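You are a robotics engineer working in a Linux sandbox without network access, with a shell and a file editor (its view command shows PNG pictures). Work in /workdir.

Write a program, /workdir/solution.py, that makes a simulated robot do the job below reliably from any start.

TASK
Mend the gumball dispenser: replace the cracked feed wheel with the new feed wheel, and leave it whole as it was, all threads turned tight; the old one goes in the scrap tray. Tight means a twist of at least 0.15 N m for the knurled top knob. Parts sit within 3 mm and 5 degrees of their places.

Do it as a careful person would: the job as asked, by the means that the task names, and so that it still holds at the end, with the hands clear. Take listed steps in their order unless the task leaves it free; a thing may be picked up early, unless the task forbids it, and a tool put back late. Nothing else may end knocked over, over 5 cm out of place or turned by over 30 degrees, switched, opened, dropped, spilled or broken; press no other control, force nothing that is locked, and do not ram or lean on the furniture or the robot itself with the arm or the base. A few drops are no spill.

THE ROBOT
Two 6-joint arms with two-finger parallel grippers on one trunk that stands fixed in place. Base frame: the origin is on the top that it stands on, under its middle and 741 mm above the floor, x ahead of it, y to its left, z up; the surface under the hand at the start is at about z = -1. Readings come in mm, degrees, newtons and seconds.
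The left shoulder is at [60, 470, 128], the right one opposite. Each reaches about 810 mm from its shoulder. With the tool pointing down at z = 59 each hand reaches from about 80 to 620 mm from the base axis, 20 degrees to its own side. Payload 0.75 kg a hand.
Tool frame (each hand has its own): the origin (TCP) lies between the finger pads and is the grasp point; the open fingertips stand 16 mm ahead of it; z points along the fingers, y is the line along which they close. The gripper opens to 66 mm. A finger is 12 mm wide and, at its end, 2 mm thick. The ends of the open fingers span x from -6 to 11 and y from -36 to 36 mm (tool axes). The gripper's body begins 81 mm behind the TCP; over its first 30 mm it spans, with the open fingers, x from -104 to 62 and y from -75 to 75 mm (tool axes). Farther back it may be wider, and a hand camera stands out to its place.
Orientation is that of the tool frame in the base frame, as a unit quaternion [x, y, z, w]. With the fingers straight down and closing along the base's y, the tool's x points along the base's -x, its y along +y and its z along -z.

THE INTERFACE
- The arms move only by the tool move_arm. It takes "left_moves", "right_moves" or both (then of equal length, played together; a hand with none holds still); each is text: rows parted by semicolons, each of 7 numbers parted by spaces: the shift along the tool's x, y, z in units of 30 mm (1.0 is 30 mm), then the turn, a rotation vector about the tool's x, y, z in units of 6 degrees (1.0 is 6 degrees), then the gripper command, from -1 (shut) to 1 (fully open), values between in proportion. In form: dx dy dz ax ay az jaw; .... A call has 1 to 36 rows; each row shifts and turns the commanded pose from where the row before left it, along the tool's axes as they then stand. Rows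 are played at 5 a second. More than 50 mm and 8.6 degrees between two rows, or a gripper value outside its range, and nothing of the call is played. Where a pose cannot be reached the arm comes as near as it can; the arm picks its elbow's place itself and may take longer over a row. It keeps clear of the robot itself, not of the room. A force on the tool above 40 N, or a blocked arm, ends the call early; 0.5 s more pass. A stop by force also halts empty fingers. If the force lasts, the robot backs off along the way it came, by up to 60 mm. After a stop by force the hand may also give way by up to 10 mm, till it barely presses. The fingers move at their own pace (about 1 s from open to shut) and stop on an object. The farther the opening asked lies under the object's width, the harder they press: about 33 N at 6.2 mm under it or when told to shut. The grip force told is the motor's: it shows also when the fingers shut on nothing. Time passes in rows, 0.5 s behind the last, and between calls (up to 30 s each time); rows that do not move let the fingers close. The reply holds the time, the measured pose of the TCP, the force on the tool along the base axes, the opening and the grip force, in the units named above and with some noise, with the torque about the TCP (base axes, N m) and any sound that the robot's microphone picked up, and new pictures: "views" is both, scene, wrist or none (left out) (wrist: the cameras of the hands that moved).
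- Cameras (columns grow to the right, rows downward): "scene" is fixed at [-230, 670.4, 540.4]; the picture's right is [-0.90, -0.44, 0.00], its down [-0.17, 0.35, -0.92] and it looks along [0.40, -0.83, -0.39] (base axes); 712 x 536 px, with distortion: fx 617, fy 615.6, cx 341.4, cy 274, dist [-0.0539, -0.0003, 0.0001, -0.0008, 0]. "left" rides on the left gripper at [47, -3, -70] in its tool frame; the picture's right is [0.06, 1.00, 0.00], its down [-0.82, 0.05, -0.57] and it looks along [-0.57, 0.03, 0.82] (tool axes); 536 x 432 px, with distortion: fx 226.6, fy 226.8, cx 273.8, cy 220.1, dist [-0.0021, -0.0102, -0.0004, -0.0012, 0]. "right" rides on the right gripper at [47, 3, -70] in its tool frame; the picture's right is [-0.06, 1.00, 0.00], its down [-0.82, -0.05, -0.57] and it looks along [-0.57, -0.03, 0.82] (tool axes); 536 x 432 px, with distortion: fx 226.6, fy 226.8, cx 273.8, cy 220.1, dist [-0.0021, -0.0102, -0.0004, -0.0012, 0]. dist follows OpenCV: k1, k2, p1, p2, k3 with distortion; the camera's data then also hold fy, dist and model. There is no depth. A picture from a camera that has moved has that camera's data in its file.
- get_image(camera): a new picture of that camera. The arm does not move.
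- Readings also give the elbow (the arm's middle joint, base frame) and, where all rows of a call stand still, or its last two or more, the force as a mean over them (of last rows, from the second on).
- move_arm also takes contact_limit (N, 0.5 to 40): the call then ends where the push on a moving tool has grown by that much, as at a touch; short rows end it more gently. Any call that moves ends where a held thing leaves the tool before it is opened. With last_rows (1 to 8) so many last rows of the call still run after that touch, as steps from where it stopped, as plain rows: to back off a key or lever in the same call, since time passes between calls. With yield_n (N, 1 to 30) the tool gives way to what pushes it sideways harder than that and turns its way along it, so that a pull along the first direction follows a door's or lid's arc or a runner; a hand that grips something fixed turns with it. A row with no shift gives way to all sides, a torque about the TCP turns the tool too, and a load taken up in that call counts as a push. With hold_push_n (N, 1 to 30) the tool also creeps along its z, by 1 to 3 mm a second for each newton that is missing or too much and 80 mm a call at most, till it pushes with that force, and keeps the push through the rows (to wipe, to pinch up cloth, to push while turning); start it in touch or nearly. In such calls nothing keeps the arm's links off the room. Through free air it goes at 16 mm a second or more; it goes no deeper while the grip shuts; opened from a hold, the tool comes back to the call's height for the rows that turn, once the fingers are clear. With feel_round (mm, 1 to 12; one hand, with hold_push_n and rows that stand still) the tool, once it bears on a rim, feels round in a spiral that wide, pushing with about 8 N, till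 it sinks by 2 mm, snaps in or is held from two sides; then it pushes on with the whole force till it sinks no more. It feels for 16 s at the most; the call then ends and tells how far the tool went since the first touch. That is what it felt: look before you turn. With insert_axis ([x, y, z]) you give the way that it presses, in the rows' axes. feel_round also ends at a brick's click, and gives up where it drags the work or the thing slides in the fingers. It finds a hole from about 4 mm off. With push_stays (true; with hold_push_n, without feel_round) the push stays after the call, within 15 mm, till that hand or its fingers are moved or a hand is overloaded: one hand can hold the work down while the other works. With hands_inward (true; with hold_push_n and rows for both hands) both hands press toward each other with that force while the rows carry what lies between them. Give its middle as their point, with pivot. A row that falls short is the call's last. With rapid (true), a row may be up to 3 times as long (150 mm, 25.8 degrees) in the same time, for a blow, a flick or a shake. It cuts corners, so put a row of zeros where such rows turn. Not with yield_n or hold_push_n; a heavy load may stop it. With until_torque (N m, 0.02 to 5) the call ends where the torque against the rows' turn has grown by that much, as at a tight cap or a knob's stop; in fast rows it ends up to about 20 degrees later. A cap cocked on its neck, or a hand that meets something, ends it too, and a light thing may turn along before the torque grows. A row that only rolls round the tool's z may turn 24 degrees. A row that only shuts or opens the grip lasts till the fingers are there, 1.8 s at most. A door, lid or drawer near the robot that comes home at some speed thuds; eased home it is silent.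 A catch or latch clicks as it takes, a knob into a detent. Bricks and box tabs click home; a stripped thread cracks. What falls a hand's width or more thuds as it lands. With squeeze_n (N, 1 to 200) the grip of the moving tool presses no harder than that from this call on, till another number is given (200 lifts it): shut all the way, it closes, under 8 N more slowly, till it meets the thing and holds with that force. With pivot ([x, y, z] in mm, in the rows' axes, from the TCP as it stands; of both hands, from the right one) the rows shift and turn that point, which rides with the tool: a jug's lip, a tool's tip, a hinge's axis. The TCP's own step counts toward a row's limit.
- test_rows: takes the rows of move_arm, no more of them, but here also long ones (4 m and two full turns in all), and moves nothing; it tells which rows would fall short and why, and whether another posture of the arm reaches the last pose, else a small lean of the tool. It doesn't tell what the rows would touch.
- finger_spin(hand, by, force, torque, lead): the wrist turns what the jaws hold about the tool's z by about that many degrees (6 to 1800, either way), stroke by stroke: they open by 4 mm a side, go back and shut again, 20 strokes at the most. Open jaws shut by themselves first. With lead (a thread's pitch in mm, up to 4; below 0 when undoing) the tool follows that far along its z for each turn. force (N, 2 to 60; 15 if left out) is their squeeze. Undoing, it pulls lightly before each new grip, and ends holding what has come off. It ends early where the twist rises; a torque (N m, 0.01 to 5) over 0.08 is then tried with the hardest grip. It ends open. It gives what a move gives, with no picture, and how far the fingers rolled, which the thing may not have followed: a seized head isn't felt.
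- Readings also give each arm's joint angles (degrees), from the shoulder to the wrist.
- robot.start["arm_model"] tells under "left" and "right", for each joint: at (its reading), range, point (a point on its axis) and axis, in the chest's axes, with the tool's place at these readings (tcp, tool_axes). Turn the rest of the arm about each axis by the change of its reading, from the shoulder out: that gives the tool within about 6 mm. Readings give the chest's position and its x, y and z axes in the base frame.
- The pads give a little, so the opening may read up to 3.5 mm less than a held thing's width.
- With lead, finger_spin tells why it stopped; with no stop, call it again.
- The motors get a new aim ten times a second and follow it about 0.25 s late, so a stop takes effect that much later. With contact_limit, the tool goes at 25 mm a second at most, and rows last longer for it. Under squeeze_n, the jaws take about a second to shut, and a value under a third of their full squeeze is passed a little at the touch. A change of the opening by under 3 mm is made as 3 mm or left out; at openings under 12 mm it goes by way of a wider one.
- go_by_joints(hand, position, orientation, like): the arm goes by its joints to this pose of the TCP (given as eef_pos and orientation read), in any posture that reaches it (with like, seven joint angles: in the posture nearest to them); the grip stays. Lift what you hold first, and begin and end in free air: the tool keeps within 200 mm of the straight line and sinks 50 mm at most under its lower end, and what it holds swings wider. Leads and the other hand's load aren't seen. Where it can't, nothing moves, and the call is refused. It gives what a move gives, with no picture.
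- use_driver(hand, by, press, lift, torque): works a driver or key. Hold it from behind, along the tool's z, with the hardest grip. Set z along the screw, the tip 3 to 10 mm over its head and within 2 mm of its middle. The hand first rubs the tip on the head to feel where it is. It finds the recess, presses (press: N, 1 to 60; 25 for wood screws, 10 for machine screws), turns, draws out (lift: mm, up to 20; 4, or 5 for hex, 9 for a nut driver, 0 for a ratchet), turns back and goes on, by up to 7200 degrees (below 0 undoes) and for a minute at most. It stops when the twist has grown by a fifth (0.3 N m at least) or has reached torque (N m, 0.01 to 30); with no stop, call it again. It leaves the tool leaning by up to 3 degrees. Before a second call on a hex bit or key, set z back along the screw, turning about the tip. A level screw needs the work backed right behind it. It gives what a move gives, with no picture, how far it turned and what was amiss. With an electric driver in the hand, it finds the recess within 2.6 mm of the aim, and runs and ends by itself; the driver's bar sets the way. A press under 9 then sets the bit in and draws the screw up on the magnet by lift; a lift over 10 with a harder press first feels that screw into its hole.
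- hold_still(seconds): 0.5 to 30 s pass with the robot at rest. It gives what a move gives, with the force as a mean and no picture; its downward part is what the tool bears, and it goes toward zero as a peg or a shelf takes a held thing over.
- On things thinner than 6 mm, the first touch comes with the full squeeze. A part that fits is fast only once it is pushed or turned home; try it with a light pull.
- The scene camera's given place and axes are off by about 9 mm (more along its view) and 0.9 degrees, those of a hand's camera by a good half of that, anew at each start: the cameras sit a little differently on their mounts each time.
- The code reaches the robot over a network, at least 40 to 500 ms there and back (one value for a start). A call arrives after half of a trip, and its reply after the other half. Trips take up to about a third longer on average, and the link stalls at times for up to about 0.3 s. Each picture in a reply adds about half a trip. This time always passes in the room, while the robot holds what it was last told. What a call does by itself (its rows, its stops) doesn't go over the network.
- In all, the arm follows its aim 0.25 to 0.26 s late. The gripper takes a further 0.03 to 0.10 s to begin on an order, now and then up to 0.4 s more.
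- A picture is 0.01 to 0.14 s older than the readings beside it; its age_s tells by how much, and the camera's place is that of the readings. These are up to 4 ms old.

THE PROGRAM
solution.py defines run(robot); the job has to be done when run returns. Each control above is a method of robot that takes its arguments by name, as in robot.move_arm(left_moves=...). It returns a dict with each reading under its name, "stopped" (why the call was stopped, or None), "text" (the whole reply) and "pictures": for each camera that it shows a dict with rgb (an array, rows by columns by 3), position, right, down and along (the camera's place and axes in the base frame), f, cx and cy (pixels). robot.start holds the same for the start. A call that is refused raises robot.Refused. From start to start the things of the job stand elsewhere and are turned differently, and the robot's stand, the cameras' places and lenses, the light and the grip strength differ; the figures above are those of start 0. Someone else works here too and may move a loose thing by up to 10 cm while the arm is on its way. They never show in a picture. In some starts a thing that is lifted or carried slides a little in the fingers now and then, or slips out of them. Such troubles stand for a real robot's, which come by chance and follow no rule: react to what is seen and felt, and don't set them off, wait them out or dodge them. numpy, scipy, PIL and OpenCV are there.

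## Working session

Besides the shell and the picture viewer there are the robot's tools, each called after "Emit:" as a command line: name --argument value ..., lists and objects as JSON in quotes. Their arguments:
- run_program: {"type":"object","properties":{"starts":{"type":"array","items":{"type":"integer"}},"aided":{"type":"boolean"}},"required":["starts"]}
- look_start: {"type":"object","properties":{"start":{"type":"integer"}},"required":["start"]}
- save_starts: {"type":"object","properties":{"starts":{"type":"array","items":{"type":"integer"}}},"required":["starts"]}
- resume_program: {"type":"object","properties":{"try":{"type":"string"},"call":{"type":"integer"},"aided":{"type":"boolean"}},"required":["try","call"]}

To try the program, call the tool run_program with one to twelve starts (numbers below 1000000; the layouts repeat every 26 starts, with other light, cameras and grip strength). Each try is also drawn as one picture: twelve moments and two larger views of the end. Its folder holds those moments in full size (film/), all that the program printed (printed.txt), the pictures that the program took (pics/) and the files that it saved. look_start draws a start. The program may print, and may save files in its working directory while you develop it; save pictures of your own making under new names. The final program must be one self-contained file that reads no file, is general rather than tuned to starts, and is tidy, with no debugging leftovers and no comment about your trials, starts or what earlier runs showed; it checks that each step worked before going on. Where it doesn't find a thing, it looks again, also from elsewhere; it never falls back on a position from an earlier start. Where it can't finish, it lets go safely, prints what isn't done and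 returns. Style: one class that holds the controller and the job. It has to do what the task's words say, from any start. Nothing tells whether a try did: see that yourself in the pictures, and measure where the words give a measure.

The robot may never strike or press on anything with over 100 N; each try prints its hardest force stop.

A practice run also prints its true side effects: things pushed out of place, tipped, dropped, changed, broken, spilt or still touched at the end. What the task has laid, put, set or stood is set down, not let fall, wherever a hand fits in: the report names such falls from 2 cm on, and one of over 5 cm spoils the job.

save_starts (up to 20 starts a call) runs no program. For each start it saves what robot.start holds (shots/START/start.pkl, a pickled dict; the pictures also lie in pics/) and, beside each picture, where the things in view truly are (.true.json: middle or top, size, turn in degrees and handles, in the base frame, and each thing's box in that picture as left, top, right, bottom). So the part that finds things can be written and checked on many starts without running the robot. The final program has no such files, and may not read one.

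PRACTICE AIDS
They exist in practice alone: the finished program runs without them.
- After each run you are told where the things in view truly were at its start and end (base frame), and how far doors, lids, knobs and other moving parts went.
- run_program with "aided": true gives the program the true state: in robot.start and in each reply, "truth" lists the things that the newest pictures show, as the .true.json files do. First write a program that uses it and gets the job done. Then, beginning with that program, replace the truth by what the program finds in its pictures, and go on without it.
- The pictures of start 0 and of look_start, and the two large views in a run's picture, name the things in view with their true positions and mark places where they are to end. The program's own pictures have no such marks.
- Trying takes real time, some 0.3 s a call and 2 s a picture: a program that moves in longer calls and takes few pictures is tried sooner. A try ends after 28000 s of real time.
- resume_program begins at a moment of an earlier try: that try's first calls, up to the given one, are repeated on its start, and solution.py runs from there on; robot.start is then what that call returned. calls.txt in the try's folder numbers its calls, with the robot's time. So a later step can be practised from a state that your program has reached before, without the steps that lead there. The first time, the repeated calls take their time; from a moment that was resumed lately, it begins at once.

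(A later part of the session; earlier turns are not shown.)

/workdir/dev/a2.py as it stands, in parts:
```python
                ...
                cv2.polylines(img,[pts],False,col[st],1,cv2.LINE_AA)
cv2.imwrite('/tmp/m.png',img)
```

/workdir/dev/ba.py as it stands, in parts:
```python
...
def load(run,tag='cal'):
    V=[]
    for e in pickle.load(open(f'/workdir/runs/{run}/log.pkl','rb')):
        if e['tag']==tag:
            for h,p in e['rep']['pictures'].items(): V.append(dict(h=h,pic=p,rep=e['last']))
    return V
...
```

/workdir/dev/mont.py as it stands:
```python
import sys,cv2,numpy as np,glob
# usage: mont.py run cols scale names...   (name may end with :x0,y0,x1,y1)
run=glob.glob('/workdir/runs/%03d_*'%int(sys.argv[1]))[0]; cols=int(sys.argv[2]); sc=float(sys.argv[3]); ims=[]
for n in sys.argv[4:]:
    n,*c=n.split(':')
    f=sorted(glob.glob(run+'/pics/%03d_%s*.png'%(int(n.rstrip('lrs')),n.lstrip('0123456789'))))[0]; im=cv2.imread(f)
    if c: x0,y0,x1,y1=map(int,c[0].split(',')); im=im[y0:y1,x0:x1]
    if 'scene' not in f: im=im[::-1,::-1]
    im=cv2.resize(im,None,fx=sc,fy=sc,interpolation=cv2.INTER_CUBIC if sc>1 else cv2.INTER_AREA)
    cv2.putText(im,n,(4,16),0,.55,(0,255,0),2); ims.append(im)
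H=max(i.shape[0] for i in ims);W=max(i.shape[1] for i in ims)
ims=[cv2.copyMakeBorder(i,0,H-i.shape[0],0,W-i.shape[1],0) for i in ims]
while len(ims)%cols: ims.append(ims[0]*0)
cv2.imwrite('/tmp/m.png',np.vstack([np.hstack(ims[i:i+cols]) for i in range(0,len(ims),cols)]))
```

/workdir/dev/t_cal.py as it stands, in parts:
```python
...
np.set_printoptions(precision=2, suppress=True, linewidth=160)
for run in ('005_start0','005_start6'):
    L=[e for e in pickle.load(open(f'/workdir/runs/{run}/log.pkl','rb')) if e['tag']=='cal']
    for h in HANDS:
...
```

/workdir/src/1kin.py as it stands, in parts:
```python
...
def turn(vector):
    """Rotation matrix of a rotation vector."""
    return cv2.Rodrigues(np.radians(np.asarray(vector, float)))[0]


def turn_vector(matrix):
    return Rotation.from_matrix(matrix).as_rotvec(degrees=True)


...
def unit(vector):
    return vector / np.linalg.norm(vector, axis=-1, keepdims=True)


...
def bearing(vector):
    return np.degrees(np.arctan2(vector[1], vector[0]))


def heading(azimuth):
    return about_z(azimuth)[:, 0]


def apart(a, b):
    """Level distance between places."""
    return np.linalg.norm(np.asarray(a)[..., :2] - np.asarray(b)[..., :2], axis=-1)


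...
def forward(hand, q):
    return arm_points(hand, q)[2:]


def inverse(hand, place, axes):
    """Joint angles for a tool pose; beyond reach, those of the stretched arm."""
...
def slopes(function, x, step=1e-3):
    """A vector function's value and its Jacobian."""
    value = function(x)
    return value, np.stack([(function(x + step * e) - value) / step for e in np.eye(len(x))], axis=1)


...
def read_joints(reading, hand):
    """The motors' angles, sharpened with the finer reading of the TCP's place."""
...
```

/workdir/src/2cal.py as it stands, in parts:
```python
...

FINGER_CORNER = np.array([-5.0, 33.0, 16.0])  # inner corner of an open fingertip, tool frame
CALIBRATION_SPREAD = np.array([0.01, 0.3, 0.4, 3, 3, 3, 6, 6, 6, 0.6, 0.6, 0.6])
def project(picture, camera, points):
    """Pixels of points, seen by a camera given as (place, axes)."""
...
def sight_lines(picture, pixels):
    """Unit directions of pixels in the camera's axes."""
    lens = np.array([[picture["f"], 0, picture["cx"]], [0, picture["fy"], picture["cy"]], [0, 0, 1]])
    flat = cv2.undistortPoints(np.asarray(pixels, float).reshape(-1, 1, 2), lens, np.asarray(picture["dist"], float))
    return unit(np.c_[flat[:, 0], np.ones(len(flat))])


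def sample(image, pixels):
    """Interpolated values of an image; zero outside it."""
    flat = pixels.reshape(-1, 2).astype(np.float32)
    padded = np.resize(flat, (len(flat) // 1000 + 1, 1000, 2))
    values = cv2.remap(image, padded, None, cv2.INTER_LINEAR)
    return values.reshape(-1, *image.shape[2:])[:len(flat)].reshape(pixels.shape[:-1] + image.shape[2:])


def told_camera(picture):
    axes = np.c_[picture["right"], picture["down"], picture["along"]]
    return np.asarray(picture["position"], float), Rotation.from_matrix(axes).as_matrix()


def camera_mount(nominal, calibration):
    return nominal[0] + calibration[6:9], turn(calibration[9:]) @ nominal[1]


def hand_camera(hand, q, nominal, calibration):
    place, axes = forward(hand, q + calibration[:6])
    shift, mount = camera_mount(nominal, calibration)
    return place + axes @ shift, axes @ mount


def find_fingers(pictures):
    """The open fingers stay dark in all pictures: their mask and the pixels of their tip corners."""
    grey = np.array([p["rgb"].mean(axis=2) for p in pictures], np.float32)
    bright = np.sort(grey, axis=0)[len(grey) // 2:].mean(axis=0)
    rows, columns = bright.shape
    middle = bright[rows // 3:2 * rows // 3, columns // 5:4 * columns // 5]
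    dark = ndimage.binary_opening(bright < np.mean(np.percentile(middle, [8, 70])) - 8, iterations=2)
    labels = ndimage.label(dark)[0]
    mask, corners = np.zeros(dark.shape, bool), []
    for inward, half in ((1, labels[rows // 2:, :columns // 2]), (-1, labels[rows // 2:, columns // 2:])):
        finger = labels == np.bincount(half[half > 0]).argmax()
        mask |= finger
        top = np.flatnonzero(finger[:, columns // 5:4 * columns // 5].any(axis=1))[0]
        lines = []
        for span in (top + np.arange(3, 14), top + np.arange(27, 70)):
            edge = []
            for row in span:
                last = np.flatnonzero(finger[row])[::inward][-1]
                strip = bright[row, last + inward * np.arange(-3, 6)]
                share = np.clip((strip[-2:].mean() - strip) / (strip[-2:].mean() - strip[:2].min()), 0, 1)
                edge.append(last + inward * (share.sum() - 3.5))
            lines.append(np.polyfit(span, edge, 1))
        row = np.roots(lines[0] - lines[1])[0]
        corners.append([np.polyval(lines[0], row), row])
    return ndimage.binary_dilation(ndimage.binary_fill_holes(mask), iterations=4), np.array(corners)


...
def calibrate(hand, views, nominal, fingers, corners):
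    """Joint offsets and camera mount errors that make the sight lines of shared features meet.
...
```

```bash
cd /workdir && sed -i 's/FINGER_CORNER = np.array(\[-5.0, 33.0, 16.0\])/FINGER_CORNER = np.array([-2.1, 33.0, 15.65])/' src/2cal.py && cat > src/3vis.py <<'E'

# ------------------------------------------------------------------- fitting shapes to pictures


def make_shape(solids, rings, walls=(), holes=(), ball=None):
    """A turned part, told by radius and height over its foot.

    solids: opaque cross-sections; rings: (r, z) edges; walls: (r, z0, z1) cylinders;
    holes: (distance, bearing, r, z) off-centre circles; ball: (r, z of middle, z0, z1).
    """
    section = np.zeros((1200, 320), np.uint8)
    for solid in solids:
        cv2.fillPoly(section, [np.round((np.array(solid) + [0, 20]) * 4).astype(np.int32)], 1)
    return SimpleNamespace(section=cv2.erode(section, np.ones((3, 3))) > 0, rings=rings, walls=walls,
                           holes=holes, ball=ball)


def circle(middle, radius, first=(1, 0, 0), second=(0, 1, 0)):
    angle = np.linspace(0, 2 * np.pi, int(12 + 2.2 * radius), endpoint=False)[:, None]
    return (middle + radius * (np.cos(angle) * first + np.sin(angle) * second),
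            np.cos(angle) * second - np.sin(angle) * first)


def outline(shape, eye, holes=True):
    """Points and directions of the edges that show from `eye`, all in the part's frame."""
    edges = [circle(z * UP, r) for r, z in shape.rings]
    if holes:
        edges += [circle(far * heading(angle) + z * UP, r) for far, angle, r, z in shape.holes]
    for r, low, high in shape.walls:
        heights = np.linspace(low + 1, high - 1, min(30, int((high - low) / 1.3)))[:, None] * UP
        if np.hypot(*eye[:2]) > 1.5 * r:
            for side in (-1, 1):
                angle = bearing(eye) + side * np.degrees(np.arccos(r / np.hypot(*eye[:2])))
                edges.append((r * heading(angle) + heights, np.tile(UP, (len(heights), 1))))
    if shape.ball:
        r, z, low, high = shape.ball
        toward = eye - z * UP
        share, level = r * r / (toward @ toward), unit(np.cross(toward, UP))
        if share < 1:
            points, along = circle(z * UP + share * toward, r * np.sqrt(1 - share), level, np.cross(level, unit(toward)))
            keep = (points[:, 2] > low) & (points[:, 2] < high)
            edges.append((points[keep], along[keep]))
    points, along = map(np.vstack, zip(*edges))
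    ray = points[:, None] + unit(eye - points)[:, None] * (np.linspace(0.8, 11, 60) ** 2)[:, None]
    hidden = shape.section[np.clip((ray[..., 2] + 20) * 4 + 0.5, 0, 1199).astype(int),
                           np.minimum(np.hypot(ray[..., 0], ray[..., 1]) * 4 + 0.5, 319).astype(int)].any(axis=1)
    return points[~hidden], along[~hidden]


def make_view(picture, camera, blocked):
    """A picture with its camera, its usable pixels and the direction of its edges."""
    image = cv2.GaussianBlur(picture["rgb"].astype(np.float32), (0, 0), 0.7)
    dx, dy = (cv2.Sobel(image, -1, *order, scale=1 / 8) for order in ((1, 0), (0, 1)))
    xx, yy, xy = (dx * dx).sum(axis=2), (dy * dy).sum(axis=2), (dx * dy).sum(axis=2)
    usable = np.pad(~blocked[3:-3, 3:-3], 3).astype(np.float32)
    grain = np.dstack([xx - yy, 2 * xy]) * (usable / (xx + yy + 40))[..., None]
    return SimpleNamespace(picture=picture, camera=camera, image=image, usable=usable, grain=grain)


def seen_edges(shape, view, place, axes, holes=True):
    """The shape's visible edge points (part frame), their pixels, and their normals in the picture."""
    points, along = outline(shape, (view.camera[0] - place) @ axes, holes)
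    pixels = project(view.picture, view.camera, place + points @ axes.T)
    along = project(view.picture, view.camera, place + (points + 0.1 * along) @ axes.T) - pixels
    return points, pixels, unit(along[:, ::-1] * [1, -1] + 1e-9)


def edge_scores(shape, views, place, axes, shifts=np.zeros((1, 3)), holes=True):
    """How well (up to 1) the pictures show the shape's edges, for each shift of its place."""
    total, count, wanted = 0, 0, 0
    for view in views:
        points, _, normal = seen_edges(shape, view, place, axes, holes)
        pixels = project(view.picture, view.camera, place + points @ axes.T + shifts[:, None])
        doubled = np.c_[normal[:, 0] ** 2 - normal[:, 1] ** 2, 2 * normal[:, 0] * normal[:, 1]]
        total = total + (sample(view.grain, pixels) * doubled).sum(axis=(1, 2))
        count = count + sample(view.usable, pixels).sum(axis=1)
        wanted += len(points)
    return total / np.maximum(count, 0.3 * wanted + 1)


def grid(*spans):
    """All shifts for per-axis (reach, step)."""
    ticks = [np.arange(-round(reach / step), round(reach / step) + 1) * step for reach, step in spans]
    return np.stack(np.meshgrid(*ticks, indexing="ij"), -1).reshape(-1, len(spans)).astype(float)


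def search(shape, views, middle, reach, axes=np.eye(3), step=1.5):
    """Places at the height of `middle` where the shape shows, as (score, place), best first."""
    near = grid((min(reach, 18), step), (min(reach, 18), step), (0, 1))
    found = []
    for tile in middle + grid((reach, 36), (reach, 36), (0, 1)):
        if apart(tile, middle) < reach + 18:
            scores = edge_scores(shape, views, tile, axes, near, holes=False)
            found.append((scores.max(), tile + near[scores.argmax()]))
    return sorted(found, key=lambda item: -item[0])


def edge_offsets(view, pixels, normal, reach):
    """Distance along each normal to the likeliest edge, and a weight for it."""
    steps = np.arange(-reach - 1.5, reach + 1.6, 0.5)
    line = pixels[:, None] + normal[:, None] * steps[:, None]
    sideways = (normal[:, ::-1] * [1, -1])[:, None]
    colours = sum(sample(view.image, line + k * sideways) for k in (-1, 0, 1)) / 3
    change, steps = np.linalg.norm(colours[:, 2:] - colours[:, :-2], axis=2), steps[2:-2]
    before, here, after = change[:, :-2], change[:, 1:-1], change[:, 2:]
    merit = (here >= before) * (here > after) * here / (here + 12) * np.exp(-(steps / reach) ** 2)
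    best = (np.arange(len(pixels)), merit.argmax(axis=1))
    before, here, after = before[best], here[best], after[best]
    offset = steps[best[1]] + 0.25 * (before - after) / np.minimum(before - 2 * here + after, -1e-6)
    usable = sample(view.usable, line).min(axis=1) > 0.5
    return np.clip(offset, -reach, reach), usable * (merit[best] > 0) * here ** 2 / (here ** 2 + 60)


def fit(shape, views, place, axes, spread, holes=True, reaches=(5, 4, 3, 2, 2, 1.5, 1.5)):
    """Pull a pose onto the pictures' edges. `spread`: how far each shift and turn may be off."""
    def posed(change):
        return place + change[:3], turn(change[3:]) @ axes

    change, stiffness = np.zeros(6), np.diag(1 / np.maximum(spread, 1e-4))
    for reach in reaches:
        rows, wanted = [stiffness], [-stiffness @ change]
        for view in views:
            points, pixels, normal = seen_edges(shape, view, *posed(change), holes)
            offset, weight = edge_offsets(view, pixels, normal, reach)
            weight = weight / (1 + (offset / (0.5 * reach)) ** 2)

            def across(trial):
                at, turned = posed(trial)
                return (project(view.picture, view.camera, at + points @ turned.T) * normal).sum(axis=1)

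            rows.append(slopes(across, change)[1] * weight[:, None])
            wanted.append(offset * weight)
        change = change + np.linalg.lstsq(np.vstack(rows), np.concatenate(wanted), rcond=None)[0]
    return posed(change)

E
cat > dev/tools.py <<'E'
import pickle,time,glob,sys
for f in sorted(glob.glob('/workdir/src/[1-8]*.py')): exec(compile(open(f).read(),f,'exec'))
np.set_printoptions(precision=2, suppress=True, linewidth=170)
def overlay(shape,view,place,axes,size=520,holes=True,pad=14,box=None):
    _,px,_=seen_edges(shape,view,place,axes,holes); ok=sample(view.usable,px)>.5
    ins=(px>0).all(1)&(px<[536,432]).all(1); q=px[ins] if ins.any() else px
    if box is not None: q=project(view.picture,view.camera,place+np.array(box,float)@axes.T)
    c=(q.min(0)+q.max(0))/2; s=size/((q.max(0)-q.min(0)).max()+2*pad)
    M=np.array([[-s,0,size/2+s*c[0]],[0,-s,size/2+s*c[1]]])
    im=cv2.warpAffine(np.ascontiguousarray(view.picture['rgb'][:,:,::-1]),M,(size,size),flags=cv2.INTER_CUBIC)
    for p,o in zip(px@M[:,:2].T+M[:,2],ok): cv2.circle(im,tuple((p*16).astype(int)),16,(0,255,0) if o else (255,0,255),-1,cv2.LINE_AA,4)
    return im
def sheet(ims,cols,f='/tmp/m.png'):
    ims=list(ims)
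    while len(ims)%cols: ims.append(ims[0]*0)
    cv2.imwrite(f,np.vstack([np.hstack(ims[i:i+cols]) for i in range(0,len(ims),cols)]))
def fit_ring(views,place,axes,r,z,shape=None,reaches=(4,3,2,2,1.5,1.5)):
    """free r,z of one ring with the axis fixed"""
    x=np.array([r,z],float)
    for reach in reaches:
        A=[];b=[]
        for v in views:
            pl,ax=getattr(v,'part',(place,axes))
            sh=SimpleNamespace(section=shape.section if shape else np.zeros((1200,320),bool),rings=[(r,z)],walls=(),holes=(),ball=None)
            pts,_,n=seen_edges(sh,v,pl,ax)
            if not len(pts): continue
            f=lambda x: project(v.picture,v.camera,pl+np.c_[pts[:,:2]*x[0]/r,np.full(len(pts),x[1])]@ax.T)
            o,w=edge_offsets(v,f(x),n,reach); w=w/(1+(o/(.5*reach))**2)
            A.append(slopes(lambda x:(f(x)*n).sum(1),x)[1]*w[:,None]); b.append(o*w)
        x+=np.linalg.lstsq(np.vstack(A),np.concatenate(b),rcond=None)[0]
    return x
def rz_map(views,place,axes,r0,r1,z0,z1,sc=8,facing=None):
    """edge evidence of coaxial rings as a picture of (r,z)"""
    r,z=np.meshgrid(np.arange(r0,r1,.25),np.arange(z1,z0,-.25)); tot=0;cnt=0
    for v in views:
        pl,ax=getattr(v,'part',(place,axes))
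        a0=bearing((v.camera[0]-pl)@ax)
        for a in (np.arange(0,360,10) if facing is None else a0+np.arange(-facing,facing+1,8)):
            P=pl+(r[...,None]*heading(a)+z[...,None]*UP)@ax.T; px=project(v.picture,v.camera,P); t=unit(project(v.picture,v.camera,P+.1*ax@heading(a+90))-px+1e-9)
            g=sample(v.grain,px); tot=tot-g[...,0]*(t[...,0]**2-t[...,1]**2)-g[...,1]*2*t[...,0]*t[...,1]; cnt=cnt+sample(v.usable,px)
    m=tot/np.maximum(cnt,1); im=cv2.cvtColor(cv2.resize((np.clip(m/m.max(),0,1)**2*255).astype(np.uint8),None,fx=sc/4,fy=sc/4),cv2.COLOR_GRAY2BGR)
    for k in range(int(np.ceil(r0/10))*10,int(r1),10): x=int((k-r0+.125)*sc); im[::4,x]=(0,0,255); cv2.putText(im,str(k),(x+2,12),0,.4,(0,255,255))
    for k in range(int(np.ceil((z0+1)/10))*10,int(z1),10): y=int((z1-k+.125)*sc); im[y,::4]=(0,0,255); cv2.putText(im,str(k),(0,y-2),0,.4,(0,255,255))
    return im
E
cat > dev/t1.py <<'E'
exec(open('/workdir/dev/tools.py').read())
LID=make_shape([[(0,0),(41,0),(41,8),(28,14),(13,17),(13,30),(0,30)],[(0,30),(14.5,30),(14.5,44),(11,48),(0,48)]],[(41,0),(41,8),(13,17)],[(13,17,30)])
ims=[];allv=[]
for run,D in (('005_start0',[162,-13,189.]),('005_start6',[249,-18,185.])):
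    L=[e for e in pickle.load(open(f'/workdir/runs/{run}/log.pkl','rb')) if e['tag']=='cal']
    for h in HANDS:
        V=[SimpleNamespace(picture=e['rep']['pictures'][h],q=read_joints(e['rep'],h)) for e in L if h in e['rep']['pictures']]
        ms=[]
        for v in V:
            p,R=forward(h,v.q); C,Rc=told_camera(v.picture); ms.append(np.r_[R.T@(C-p),turn_vector(R.T@Rc)])
        m=np.mean(ms,0); nom=(m[:3],turn(m[3:])); fm,co=find_fingers([v.picture for v in V]); c,n=calibrate(h,V,nom,fm,co)
        W=[make_view(v.picture,hand_camera(h,v.q,nom,c),fm) for v in V]
        s,p=search(LID,W,np.array(D),10)[0]; p,R=fit(LID,W,p,np.eye(3),[9,9,9,3,3,0]); print(run,h,s,p,turn_vector(R),edge_scores(LID,W,p,R))
        for w in W: w.part=(p-190*UP,np.eye(3)); w.mount=camera_mount(nom,c)
        allv+=W
        for k in (1,2,5,6,13,14,15,16): print('     ',k,fit(LID,[W[k]],p,np.eye(3),[9,9,9,0,0,0])[0]-p,end='')
        print()
pickle.dump(allv,open('/tmp/v5.pkl','wb'))
for w in allv: 
    image=w.image; dx, dy = (cv2.Sobel(image, -1, *order, scale=1 / 8) for order in ((1, 0), (0, 1)))
    xx, yy, xy = (dx * dx).sum(axis=2), (dy * dy).sum(axis=2), (dx * dy).sum(axis=2); w.grain = np.dstack([xx - yy, 2 * xy]) * (w.usable / (xx + yy + 40)**.7)[..., None]
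sheet([rz_map(allv,None,None,0,66,z,z+85,11,facing=100) for z in (75,160)],2)
E
time python3 dev/t1.py
```

```text
005_start0 left 0.4993614982080973 [156.96 -14.17 186.62] [0.02 0.03 0.  ] [0.79]
      1 [ 0.29 -2.44 -3.84]      2 [ 0.08 -0.74 -3.02]      5 [ 0.17 -1.79 -1.89]      6 [ 0.09 -1.07 -1.  ]      13 [-0.88 -0.96 -0.6 ]      14 [ 1.77 -2.11 -1.72]      15 [ 0.11 -2.12 -0.42]      16 [ 0.13 -2.03  0.43]
005_start0 right 0.5805303773622615 [158.64 -13.26 191.12] [-0.17  0.1   0.  ] [0.75]
      1 [ 0.49  1.9  -3.23]      2 [ 0.21  0.45 -2.44]      5 [ 0.1   1.25 -1.72]      6 [ 0.32  0.84 -0.77]      13 [-1.09  0.87 -0.57]      14 [ 1.77  1.14 -1.35]      15 [ 0.78  2.44 -0.36]      16 [0.91 2.59 1.08]
005_start6 left 0.7451132496510385 [259.77 -14.9  183.48] [0.69 0.76 0.  ] [0.79]
      1 [ 0.91 -1.56 -4.19]      2 [ 0.49 -1.22 -3.11]      5 [ 0.57 -1.49 -1.62]      6 [ 0.7  -1.47 -1.42]      13 [-0.81 -1.72 -0.72]      14 [ 1.93 -1.32 -1.14]      15 [ 1.42 -3.   -0.17]      16 [ 0.97 -1.86  0.98]
005_start6 right 0.3081211888659598 [260.03 -25.22 187.26] [ 3.56 -1.93  0.  ] [0.43]
      1 [0.9  1.05 0.19]      2 [0.28 0.17 0.87]      5 [ 0.03 -1.07  0.63]      6 [ 0.3  -0.41  0.9 ]      13 [ 1.11  4.77 -0.96]      14 [ 3.17  3.93 -0.34]      15 [ 3.42  5.82 -0.42]      16 [2.8  5.37 1.01]
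real	1m3.084s
user	1m13.678s
sys	0m2.156s
```

View /tmp/m.png

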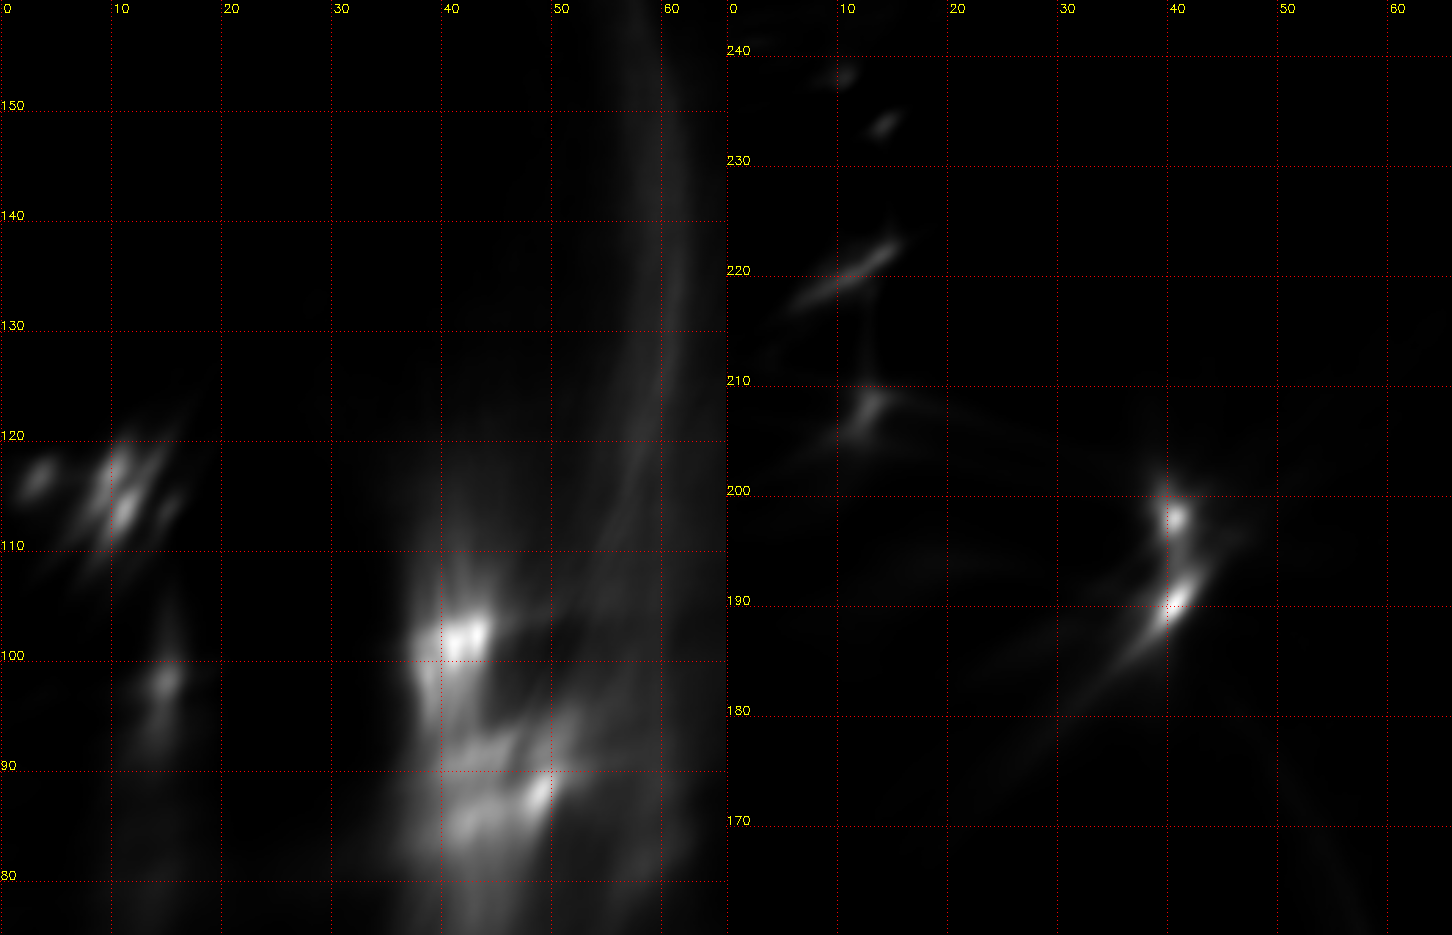

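```bash
cd /workdir && cat > dev/t2.py <<'E'
exec(open('/workdir/dev/tools.py').read())
allv=pickle.load(open('/tmp/v5.pkl','rb'))
rings=[(40.5,0),(40.5,8),(13,18)]
for it in range(3):
    a,b,c=rings
    LID=make_shape([[(0,0),a,b,(28,14),c,(13,30),(0,30)],[(0,30),(14.5,30),(14.5,44),(11,48),(0,48)]],rings,[(13,18,30)])
    for g in range(4):
        W=allv[g*24:g*24+24]; p=W[0].part[0]+190*UP
        if it==0: s,p=search(LID,W,p,12)[0]
        p2,R=fit(LID,W,p,np.eye(3),[9,9,9,3,3,0]); p,_=fit(LID,W,p2,np.eye(3),[9,9,9,0,0,0])
        for w in W: w.part=(p-190*UP,np.eye(3))
        if it==2:
            print(p,turn_vector(R),edge_scores(LID,W,p,np.eye(3)))
            for k in (1,2,5,6,13,14,15,16): print('  ',k,fit(LID,[W[k]],p,np.eye(3),[9,9,9,0,0,0])[0]-p,end='')
            print()
    rings=[fit_ring(allv,None,None,r,z+190,make_shape([np.array([(0,0),a,b,(28,14),c,(13,30),(14.5,30),(14.5,44),(11,48),(0,48)])+[0,190]],[]))-[0,190] for r,z in rings]
    print(rings); rings=[(r,z-rings[0][1]) for r,z in rings]
pickle.dump(allv,open('/tmp/v5.pkl','wb'))
sheet([overlay(LID,allv[k],allv[k].part[0]+190*UP,np.eye(3)) for k in (2,5,15,24+2,72+5,72+16)],3)
E
time python3 dev/t2.py
```

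```text
[array([40.3 , -0.07]), array([40.49,  7.9 ]), array([12.77, 17.79])]
[array([40.21, -0.07]), array([40.45,  7.95]), array([12.73, 17.84])]
[156.75 -13.47 186.53] [0.01 0.17 0.  ] [0.82]
   1 [ 0.05 -0.74 -0.83]   2 [ 0.01  0.01 -0.53]   5 [-0.01 -0.46 -0.18]   6 [-0.08  0.08 -0.01]   13 [0.28 0.73 0.53]   14 [ 0.53 -0.79 -0.5 ]   15 [-0.11 -0.29  0.02]   16 [-0.18  0.31 -0.01]
[158.57 -14.21 191.37] [ 0.33 -0.1   0.  ] [0.78]
   1 [ 0.15  0.58 -0.77]   2 [ 0.07  0.11 -0.4 ]   5 [-0.14  0.32 -0.35]   6 [ 0.09 -0.07  0.04]   13 [-0.25 -0.26  0.08]   14 [ 0.47  0.14 -0.44]   15 [ 0.33  0.64 -0.09]   16 [0.47 1.02 0.39]
[259.54 -14.15 184.05] [0.06 0.47 0.  ] [0.83]
   1 [ 0.21 -0.32 -1.77]   2 [ 0.08 -0.84 -1.19]   5 [-0.   -0.46 -0.45]   6 [ 0.04 -0.2  -0.46]   13 [-0.23 -0.15 -0.22]   14 [ 0.23 -0.3  -0.25]   15 [ 0.43 -0.8   0.04]   16 [ 0.26 -0.16  0.12]
[261.59 -22.57 187.6 ] [0.29 0.14 0.  ] [0.81]
   1 [ 0.26  0.09 -0.79]   2 [ 0.3   0.35 -0.49]   5 [ 0.13  0.13 -0.12]   6 [ 0.02 -0.08  0.19]   13 [-0.11 -0.1  -0.32]   14 [-0.19 -0.12  0.41]   15 [ 0.54  0.38 -0.17]   16 [0.19 0.44 0.14]
[array([40.16, -0.04]), array([40.42,  8.01]), array([12.7 , 17.88])]
real	0m10.764s
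user	0m16.182s
sys	0m0.838s
```

View /tmp/m.png

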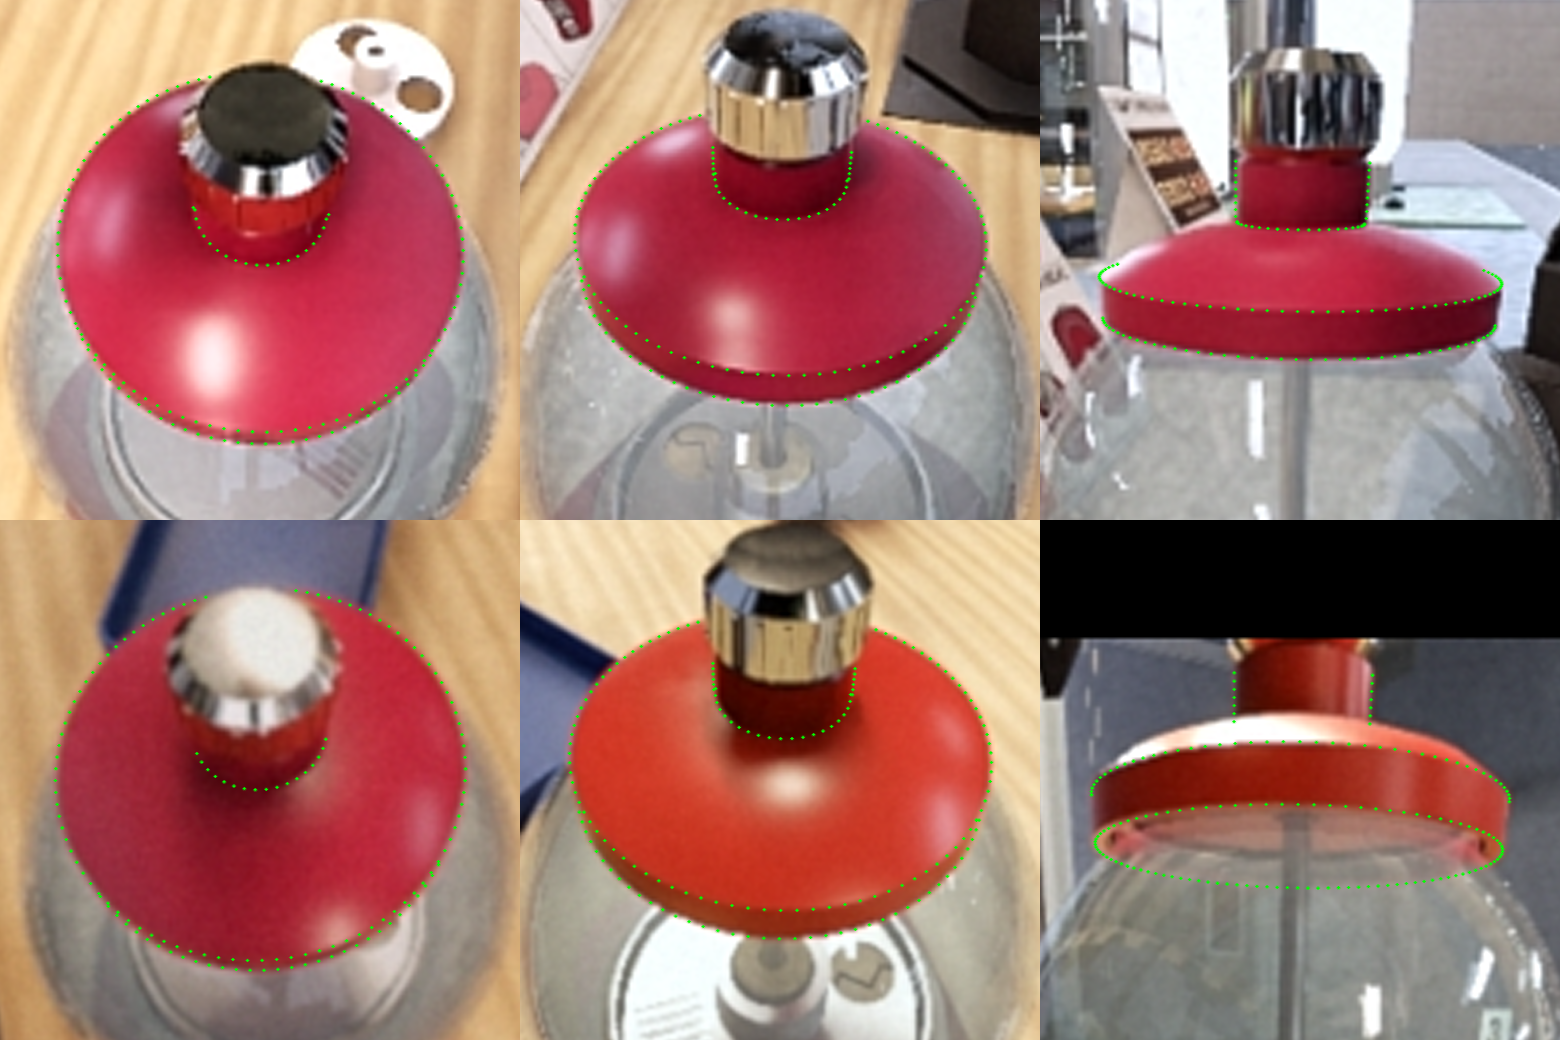

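```bash
cd /workdir && cat > dev/t3.py <<'E'
exec(open('/workdir/dev/tools.py').read())
allv=pickle.load(open('/tmp/v5.pkl','rb'))
S=make_shape([np.array([(0,0),(40.3,0),(40.3,8),(28,14),(13,18),(13,30),(14.5,30),(14.5,44),(11,48),(0,48)])+[0,190]],[])
for gam in (1,2.2,3):
    for v in allv: v.image=cv2.GaussianBlur((v.picture['rgb'].astype(np.float32)/255)**gam*255,(0,0),.7)
    for g in range(4):
        W=allv[g*24:g*24+24]; near=[w for w in W if np.linalg.norm(w.camera[0]-w.part[0]-190*UP)<185]; far=[w for w in W if np.linalg.norm(w.camera[0]-w.part[0]-190*UP)>250]
        print(gam,g,len(near),len(far),fit_ring(near,None,None,40.5,198,S),fit_ring(far,None,None,40.5,198,S),fit_ring(near,None,None,40.5,190,S),fit_ring(far,None,None,40.5,190,S))
for r,z in [(14.5,233.5),(11,238),(14,221.5)]: print(fit_ring(allv,None,None,r,z,S))
# finger outline in its inner plane
v=allv[24]; C,Rc=v.mount
fm=ndimage.binary_erosion(v.usable<.5,iterations=4)
for row in (205,230,260,300,350,400,420):
    c=np.flatnonzero(fm[row,:268])[-1]+.5; d=(sight_lines(v.picture,[[c,row]])@Rc.T)[0]; print('inner',row,C+d*(-33-C[1])/d[1])
for col in (195,180,160,120,80,40,10):
    r=np.flatnonzero(fm[20:,col])[0]+19.5; d=(sight_lines(v.picture,[[col,r]])@Rc.T)[0]; print('outer',col,r,C+d*(-33-C[1])/d[1],C+d*(-43-C[1])/d[1])
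E
python3 dev/t3.py;  python3 dev/mont.py 3 3 1 28 30 32
```

```text
1 0 8 6 [ 40.44 198.09] [ 40.33 197.79] [ 40.17 189.89] [ 39.9  189.59]
1 1 9 5 [ 40.5 198.1] [ 40.36 197.62] [ 40.18 190.01] [ 40.03 189.93]
1 2 9 5 [ 40.33 197.93] [ 40.35 197.91] [ 40.08 189.85] [ 40.25 190.08]
1 3 12 3 [ 40.47 198.09] [ 40.44 198.13] [ 40.13 189.87] [ 40.2  190.29]
2.2 0 8 6 [ 40.39 198.08] [ 40.4  197.85] [ 40.24 189.81] [ 40.16 189.65]
2.2 1 9 5 [ 40.57 198.26] [ 40.52 197.88] [ 40.35 189.94] [ 40.28 189.72]
2.2 2 9 5 [ 40.42 198.13] [ 40.53 197.99] [ 40.27 189.85] [ 40.72 190.18]
2.2 3 12 3 [ 40.51 198.24] [ 40.38 198.25] [ 40.25 189.82] [ 40.4  190.17]
3 0 8 6 [ 40.38 198.08] [ 40.39 197.89] [ 40.28 189.8 ] [ 40.36 189.81]
3 1 9 5 [ 40.57 198.31] [ 40.47 197.93] [ 40.48 189.99] [ 40.39 189.7 ]
3 2 9 5 [ 40.45 198.21] [ 40.57 198.02] [ 40.4  189.95] [ 40.93 190.25]
3 3 12 3 [ 40.5  198.29] [ 40.32 198.3 ] [ 40.28 189.81] [ 40.47 190.15]
[ 14.04 234.14]
[ 10.93 237.66]
[ 13.91 222.15]
inner 205 [ -2.32 -33.    14.76]
inner 230 [ -4.14 -33.     0.46]
inner 260 [ -6.77 -33.   -11.99]
inner 300 [ -9.04 -33.   -25.38]
inner 350 [-11.65 -33.   -37.73]
inner 400 [-13.16 -33.   -47.48]
inner 420 [-13.78 -33.   -50.77]
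outer 195 184.5 [  6.69 -33.    15.23] [ -4.8  -43.    39.69]
outer 180 186.5 [ 12.16 -33.     2.75] [  2.35 -43.    23.39]
outer 160 193.5 [ 16.4  -33.    -9.78] [  7.89 -43.     7.01]
outer 120 208.5 [ 21.51 -33.   -25.47] [ 14.57 -43.   -13.48]
outer 80 223.5 [ 24.6  -33.   -34.86] [ 18.6  -43.   -25.76]
outer 40 237.5 [ 26.81 -33.   -41.09] [ 21.48 -43.   -33.9 ]
outer 10 249.5 [ 27.94 -33.   -44.74] [ 22.97 -43.   -38.66]
```

```bash
cd /workdir && cat > dev/t4.py <<'E'
exec(open('/workdir/dev/tools.py').read())
for run in ('005_start0','005_start6'):
    L=[e for e in pickle.load(open(f'/workdir/runs/{run}/log.pkl','rb'))][:26]
    h='right'; qp=None
    for e in L[1:]:
        q=read_joints(e['rep'],h); c=inverse(h,*e['cmd'][h])
        p,R=forward(h,q); J=slopes(lambda a:np.r_[forward(h,a)[0]/1000,np.radians(turn_vector(forward(h,a)[1]@R.T))],q)[1]*57.3
        tau=J.T@np.r_[e['rep'][h+'_wrist_force'],e['rep'][h+'_torque']]
        if qp is not None and run=='005_start0': print((q-qp).round(0),c-q,-tau)
        qp=q
E
python3 dev/t4.py
```

```text
[42.  4. -3. -1. -1. -6.] [-0.2   1.3  -1.23  0.29  0.13 -0.2 ] [-0.09 -0.49 -2.45 -0.11 -1.46  0.01]
[ -0.  20. -23.  -0.   2.  -0.] [-0.19  0.94 -0.91  0.3   0.37  0.  ] [ 0.08 -0.68 -2.84  0.03 -1.66  0.02]
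[  0.  14. -12.   0.  -2.   0.] [-0.19  0.5  -0.56  0.29 -0.15  0.  ] [ 0.03 -0.7  -3.01 -0.   -2.54  0.05]
[ 0. -0. -0.  0. -0. 40.] [-0.27  0.51 -0.53  0.21  0.07  0.4 ] [ 0.06 -1.28 -3.09  0.08 -2.1   0.01]
[  0.   0.  -1.  -0.   0. -80.] [-0.27  0.21  0.19  0.4  -0.41  0.  ] [ 0.16  0.07 -0.88  0.14 -1.03 -0.03]
[ -0. -21.  36.   0. -34.  40.] [-0.06 -1.22  0.63  0.01 -0.73  0.  ] [ 0.22  0.39  2.93  0.03  1.73 -0.02]
[  0. -12.  19.  -1. -27.   1.] [-0.36 -0.78  0.31  0.71 -0.55 -0.7 ] [-0.01  0.12  2.58  0.04  1.4   0.  ]
[-0. -0. -1.  0.  1. -0.] [-0.36 -0.79 -0.65  0.61  0.06 -0.6 ] [-0.53 -2.41 -2.21 -0.13 -0.36  0.06]
[-0. -0.  1. -0. -1.  0.] [-0.36 -0.6   0.34  0.71 -0.73 -0.7 ] [0.09 0.27 2.79 0.11 1.49 0.04]
[-2. -0.  0.  2. -0. -3.] [-0.32 -0.52  0.19  0.58 -0.63 -0.56] [0.03 0.17 2.72 0.03 1.48 0.02]
[ 2.  0.  0. -1. -0.  2.] [-0.09 -0.56  0.21  0.3  -0.66 -0.3 ] [0.18 0.28 2.57 0.05 1.31 0.  ]
[ 2. -0.  0. -2. -0.  3.] [-0.18 -0.52  0.07  0.41 -0.54 -0.34] [ 0.25  0.23  2.76  0.08  1.47 -0.04]
[-2. -0.  0.  2. -0. -2.] [-0.39 -0.47  0.04  0.6  -0.54 -0.6 ] [-0.53  0.29  2.27 -0.11  1.16  0.06]
[-20.   6.  -7.  24.  21. -55.] [-0.    1.07 -0.77  0.38  0.19 -0.14] [-0.79 -0.53 -2.75  0.29 -1.46  0.05]
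[ 36.  -2.   3. -45.  -4. 101.] [-0.52  0.95 -1.04  0.73  0.11 -0.79] [ 0.53 -0.73 -2.83 -0.33 -1.38 -0.  ]
[-15.  -9.  18.  21. -17. -45.] [-0.56 -0.39  0.07  0.81 -0.15 -0.8 ] [-0.33  0.37  2.68 -0.1   1.28  0.02]
[ -1.   2.  13.   1. -16.  -1.] [ 0.11  0.99  0.33  0.2  -0.47  0.2 ] [-0.04  1.43  1.77  0.07  0.35  0.05]
[  0.  -3.  11.   0. -22.  -0.] [-0.08 -0.32  0.17  0.   -0.29  0.4 ] [-0.08 -0.26  1.9   0.04  0.77  0.05]
[-27.  12. -18.  34.  39. -76.] [ 0.11  1.07 -0.83 -0.14  0.05  0.01] [-0.79 -0.6  -2.55  0.22 -1.06 -0.03]
[ 16.   2.  -3. -34.  14.  65.] [-0.06  0.73 -0.42 -0.01  0.16  0.14] [ 0.21 -0.44 -2.2   0.03 -0.99 -0.04]
[ -2.  -5.   6.   3. -10.  26.] [-0.1  -0.59  0.16  0.07 -0.21  0.55] [0.1  0.15 2.35 0.05 1.26 0.01]
[ 13. -12.  15.  -3. -24. -14.] [-0.18 -0.47  0.32  0.6  -0.08 -0.9 ] [ 0.36  0.23  2.38  0.13  1.06 -0.  ]
[  0.  -4. -23.   0.  56.  -1.] [-0.27  1.24 -1.11  0.22  0.26  0.  ] [ 0.08 -0.58 -1.74  0.03 -0.21 -0.01]
[-20.  33. -42.  -5.  23. -20.] [-0.04  0.91 -0.87 -0.29  0.54  0.01] [ 0.09 -0.52 -2.58 -0.14 -1.14 -0.  ]
```

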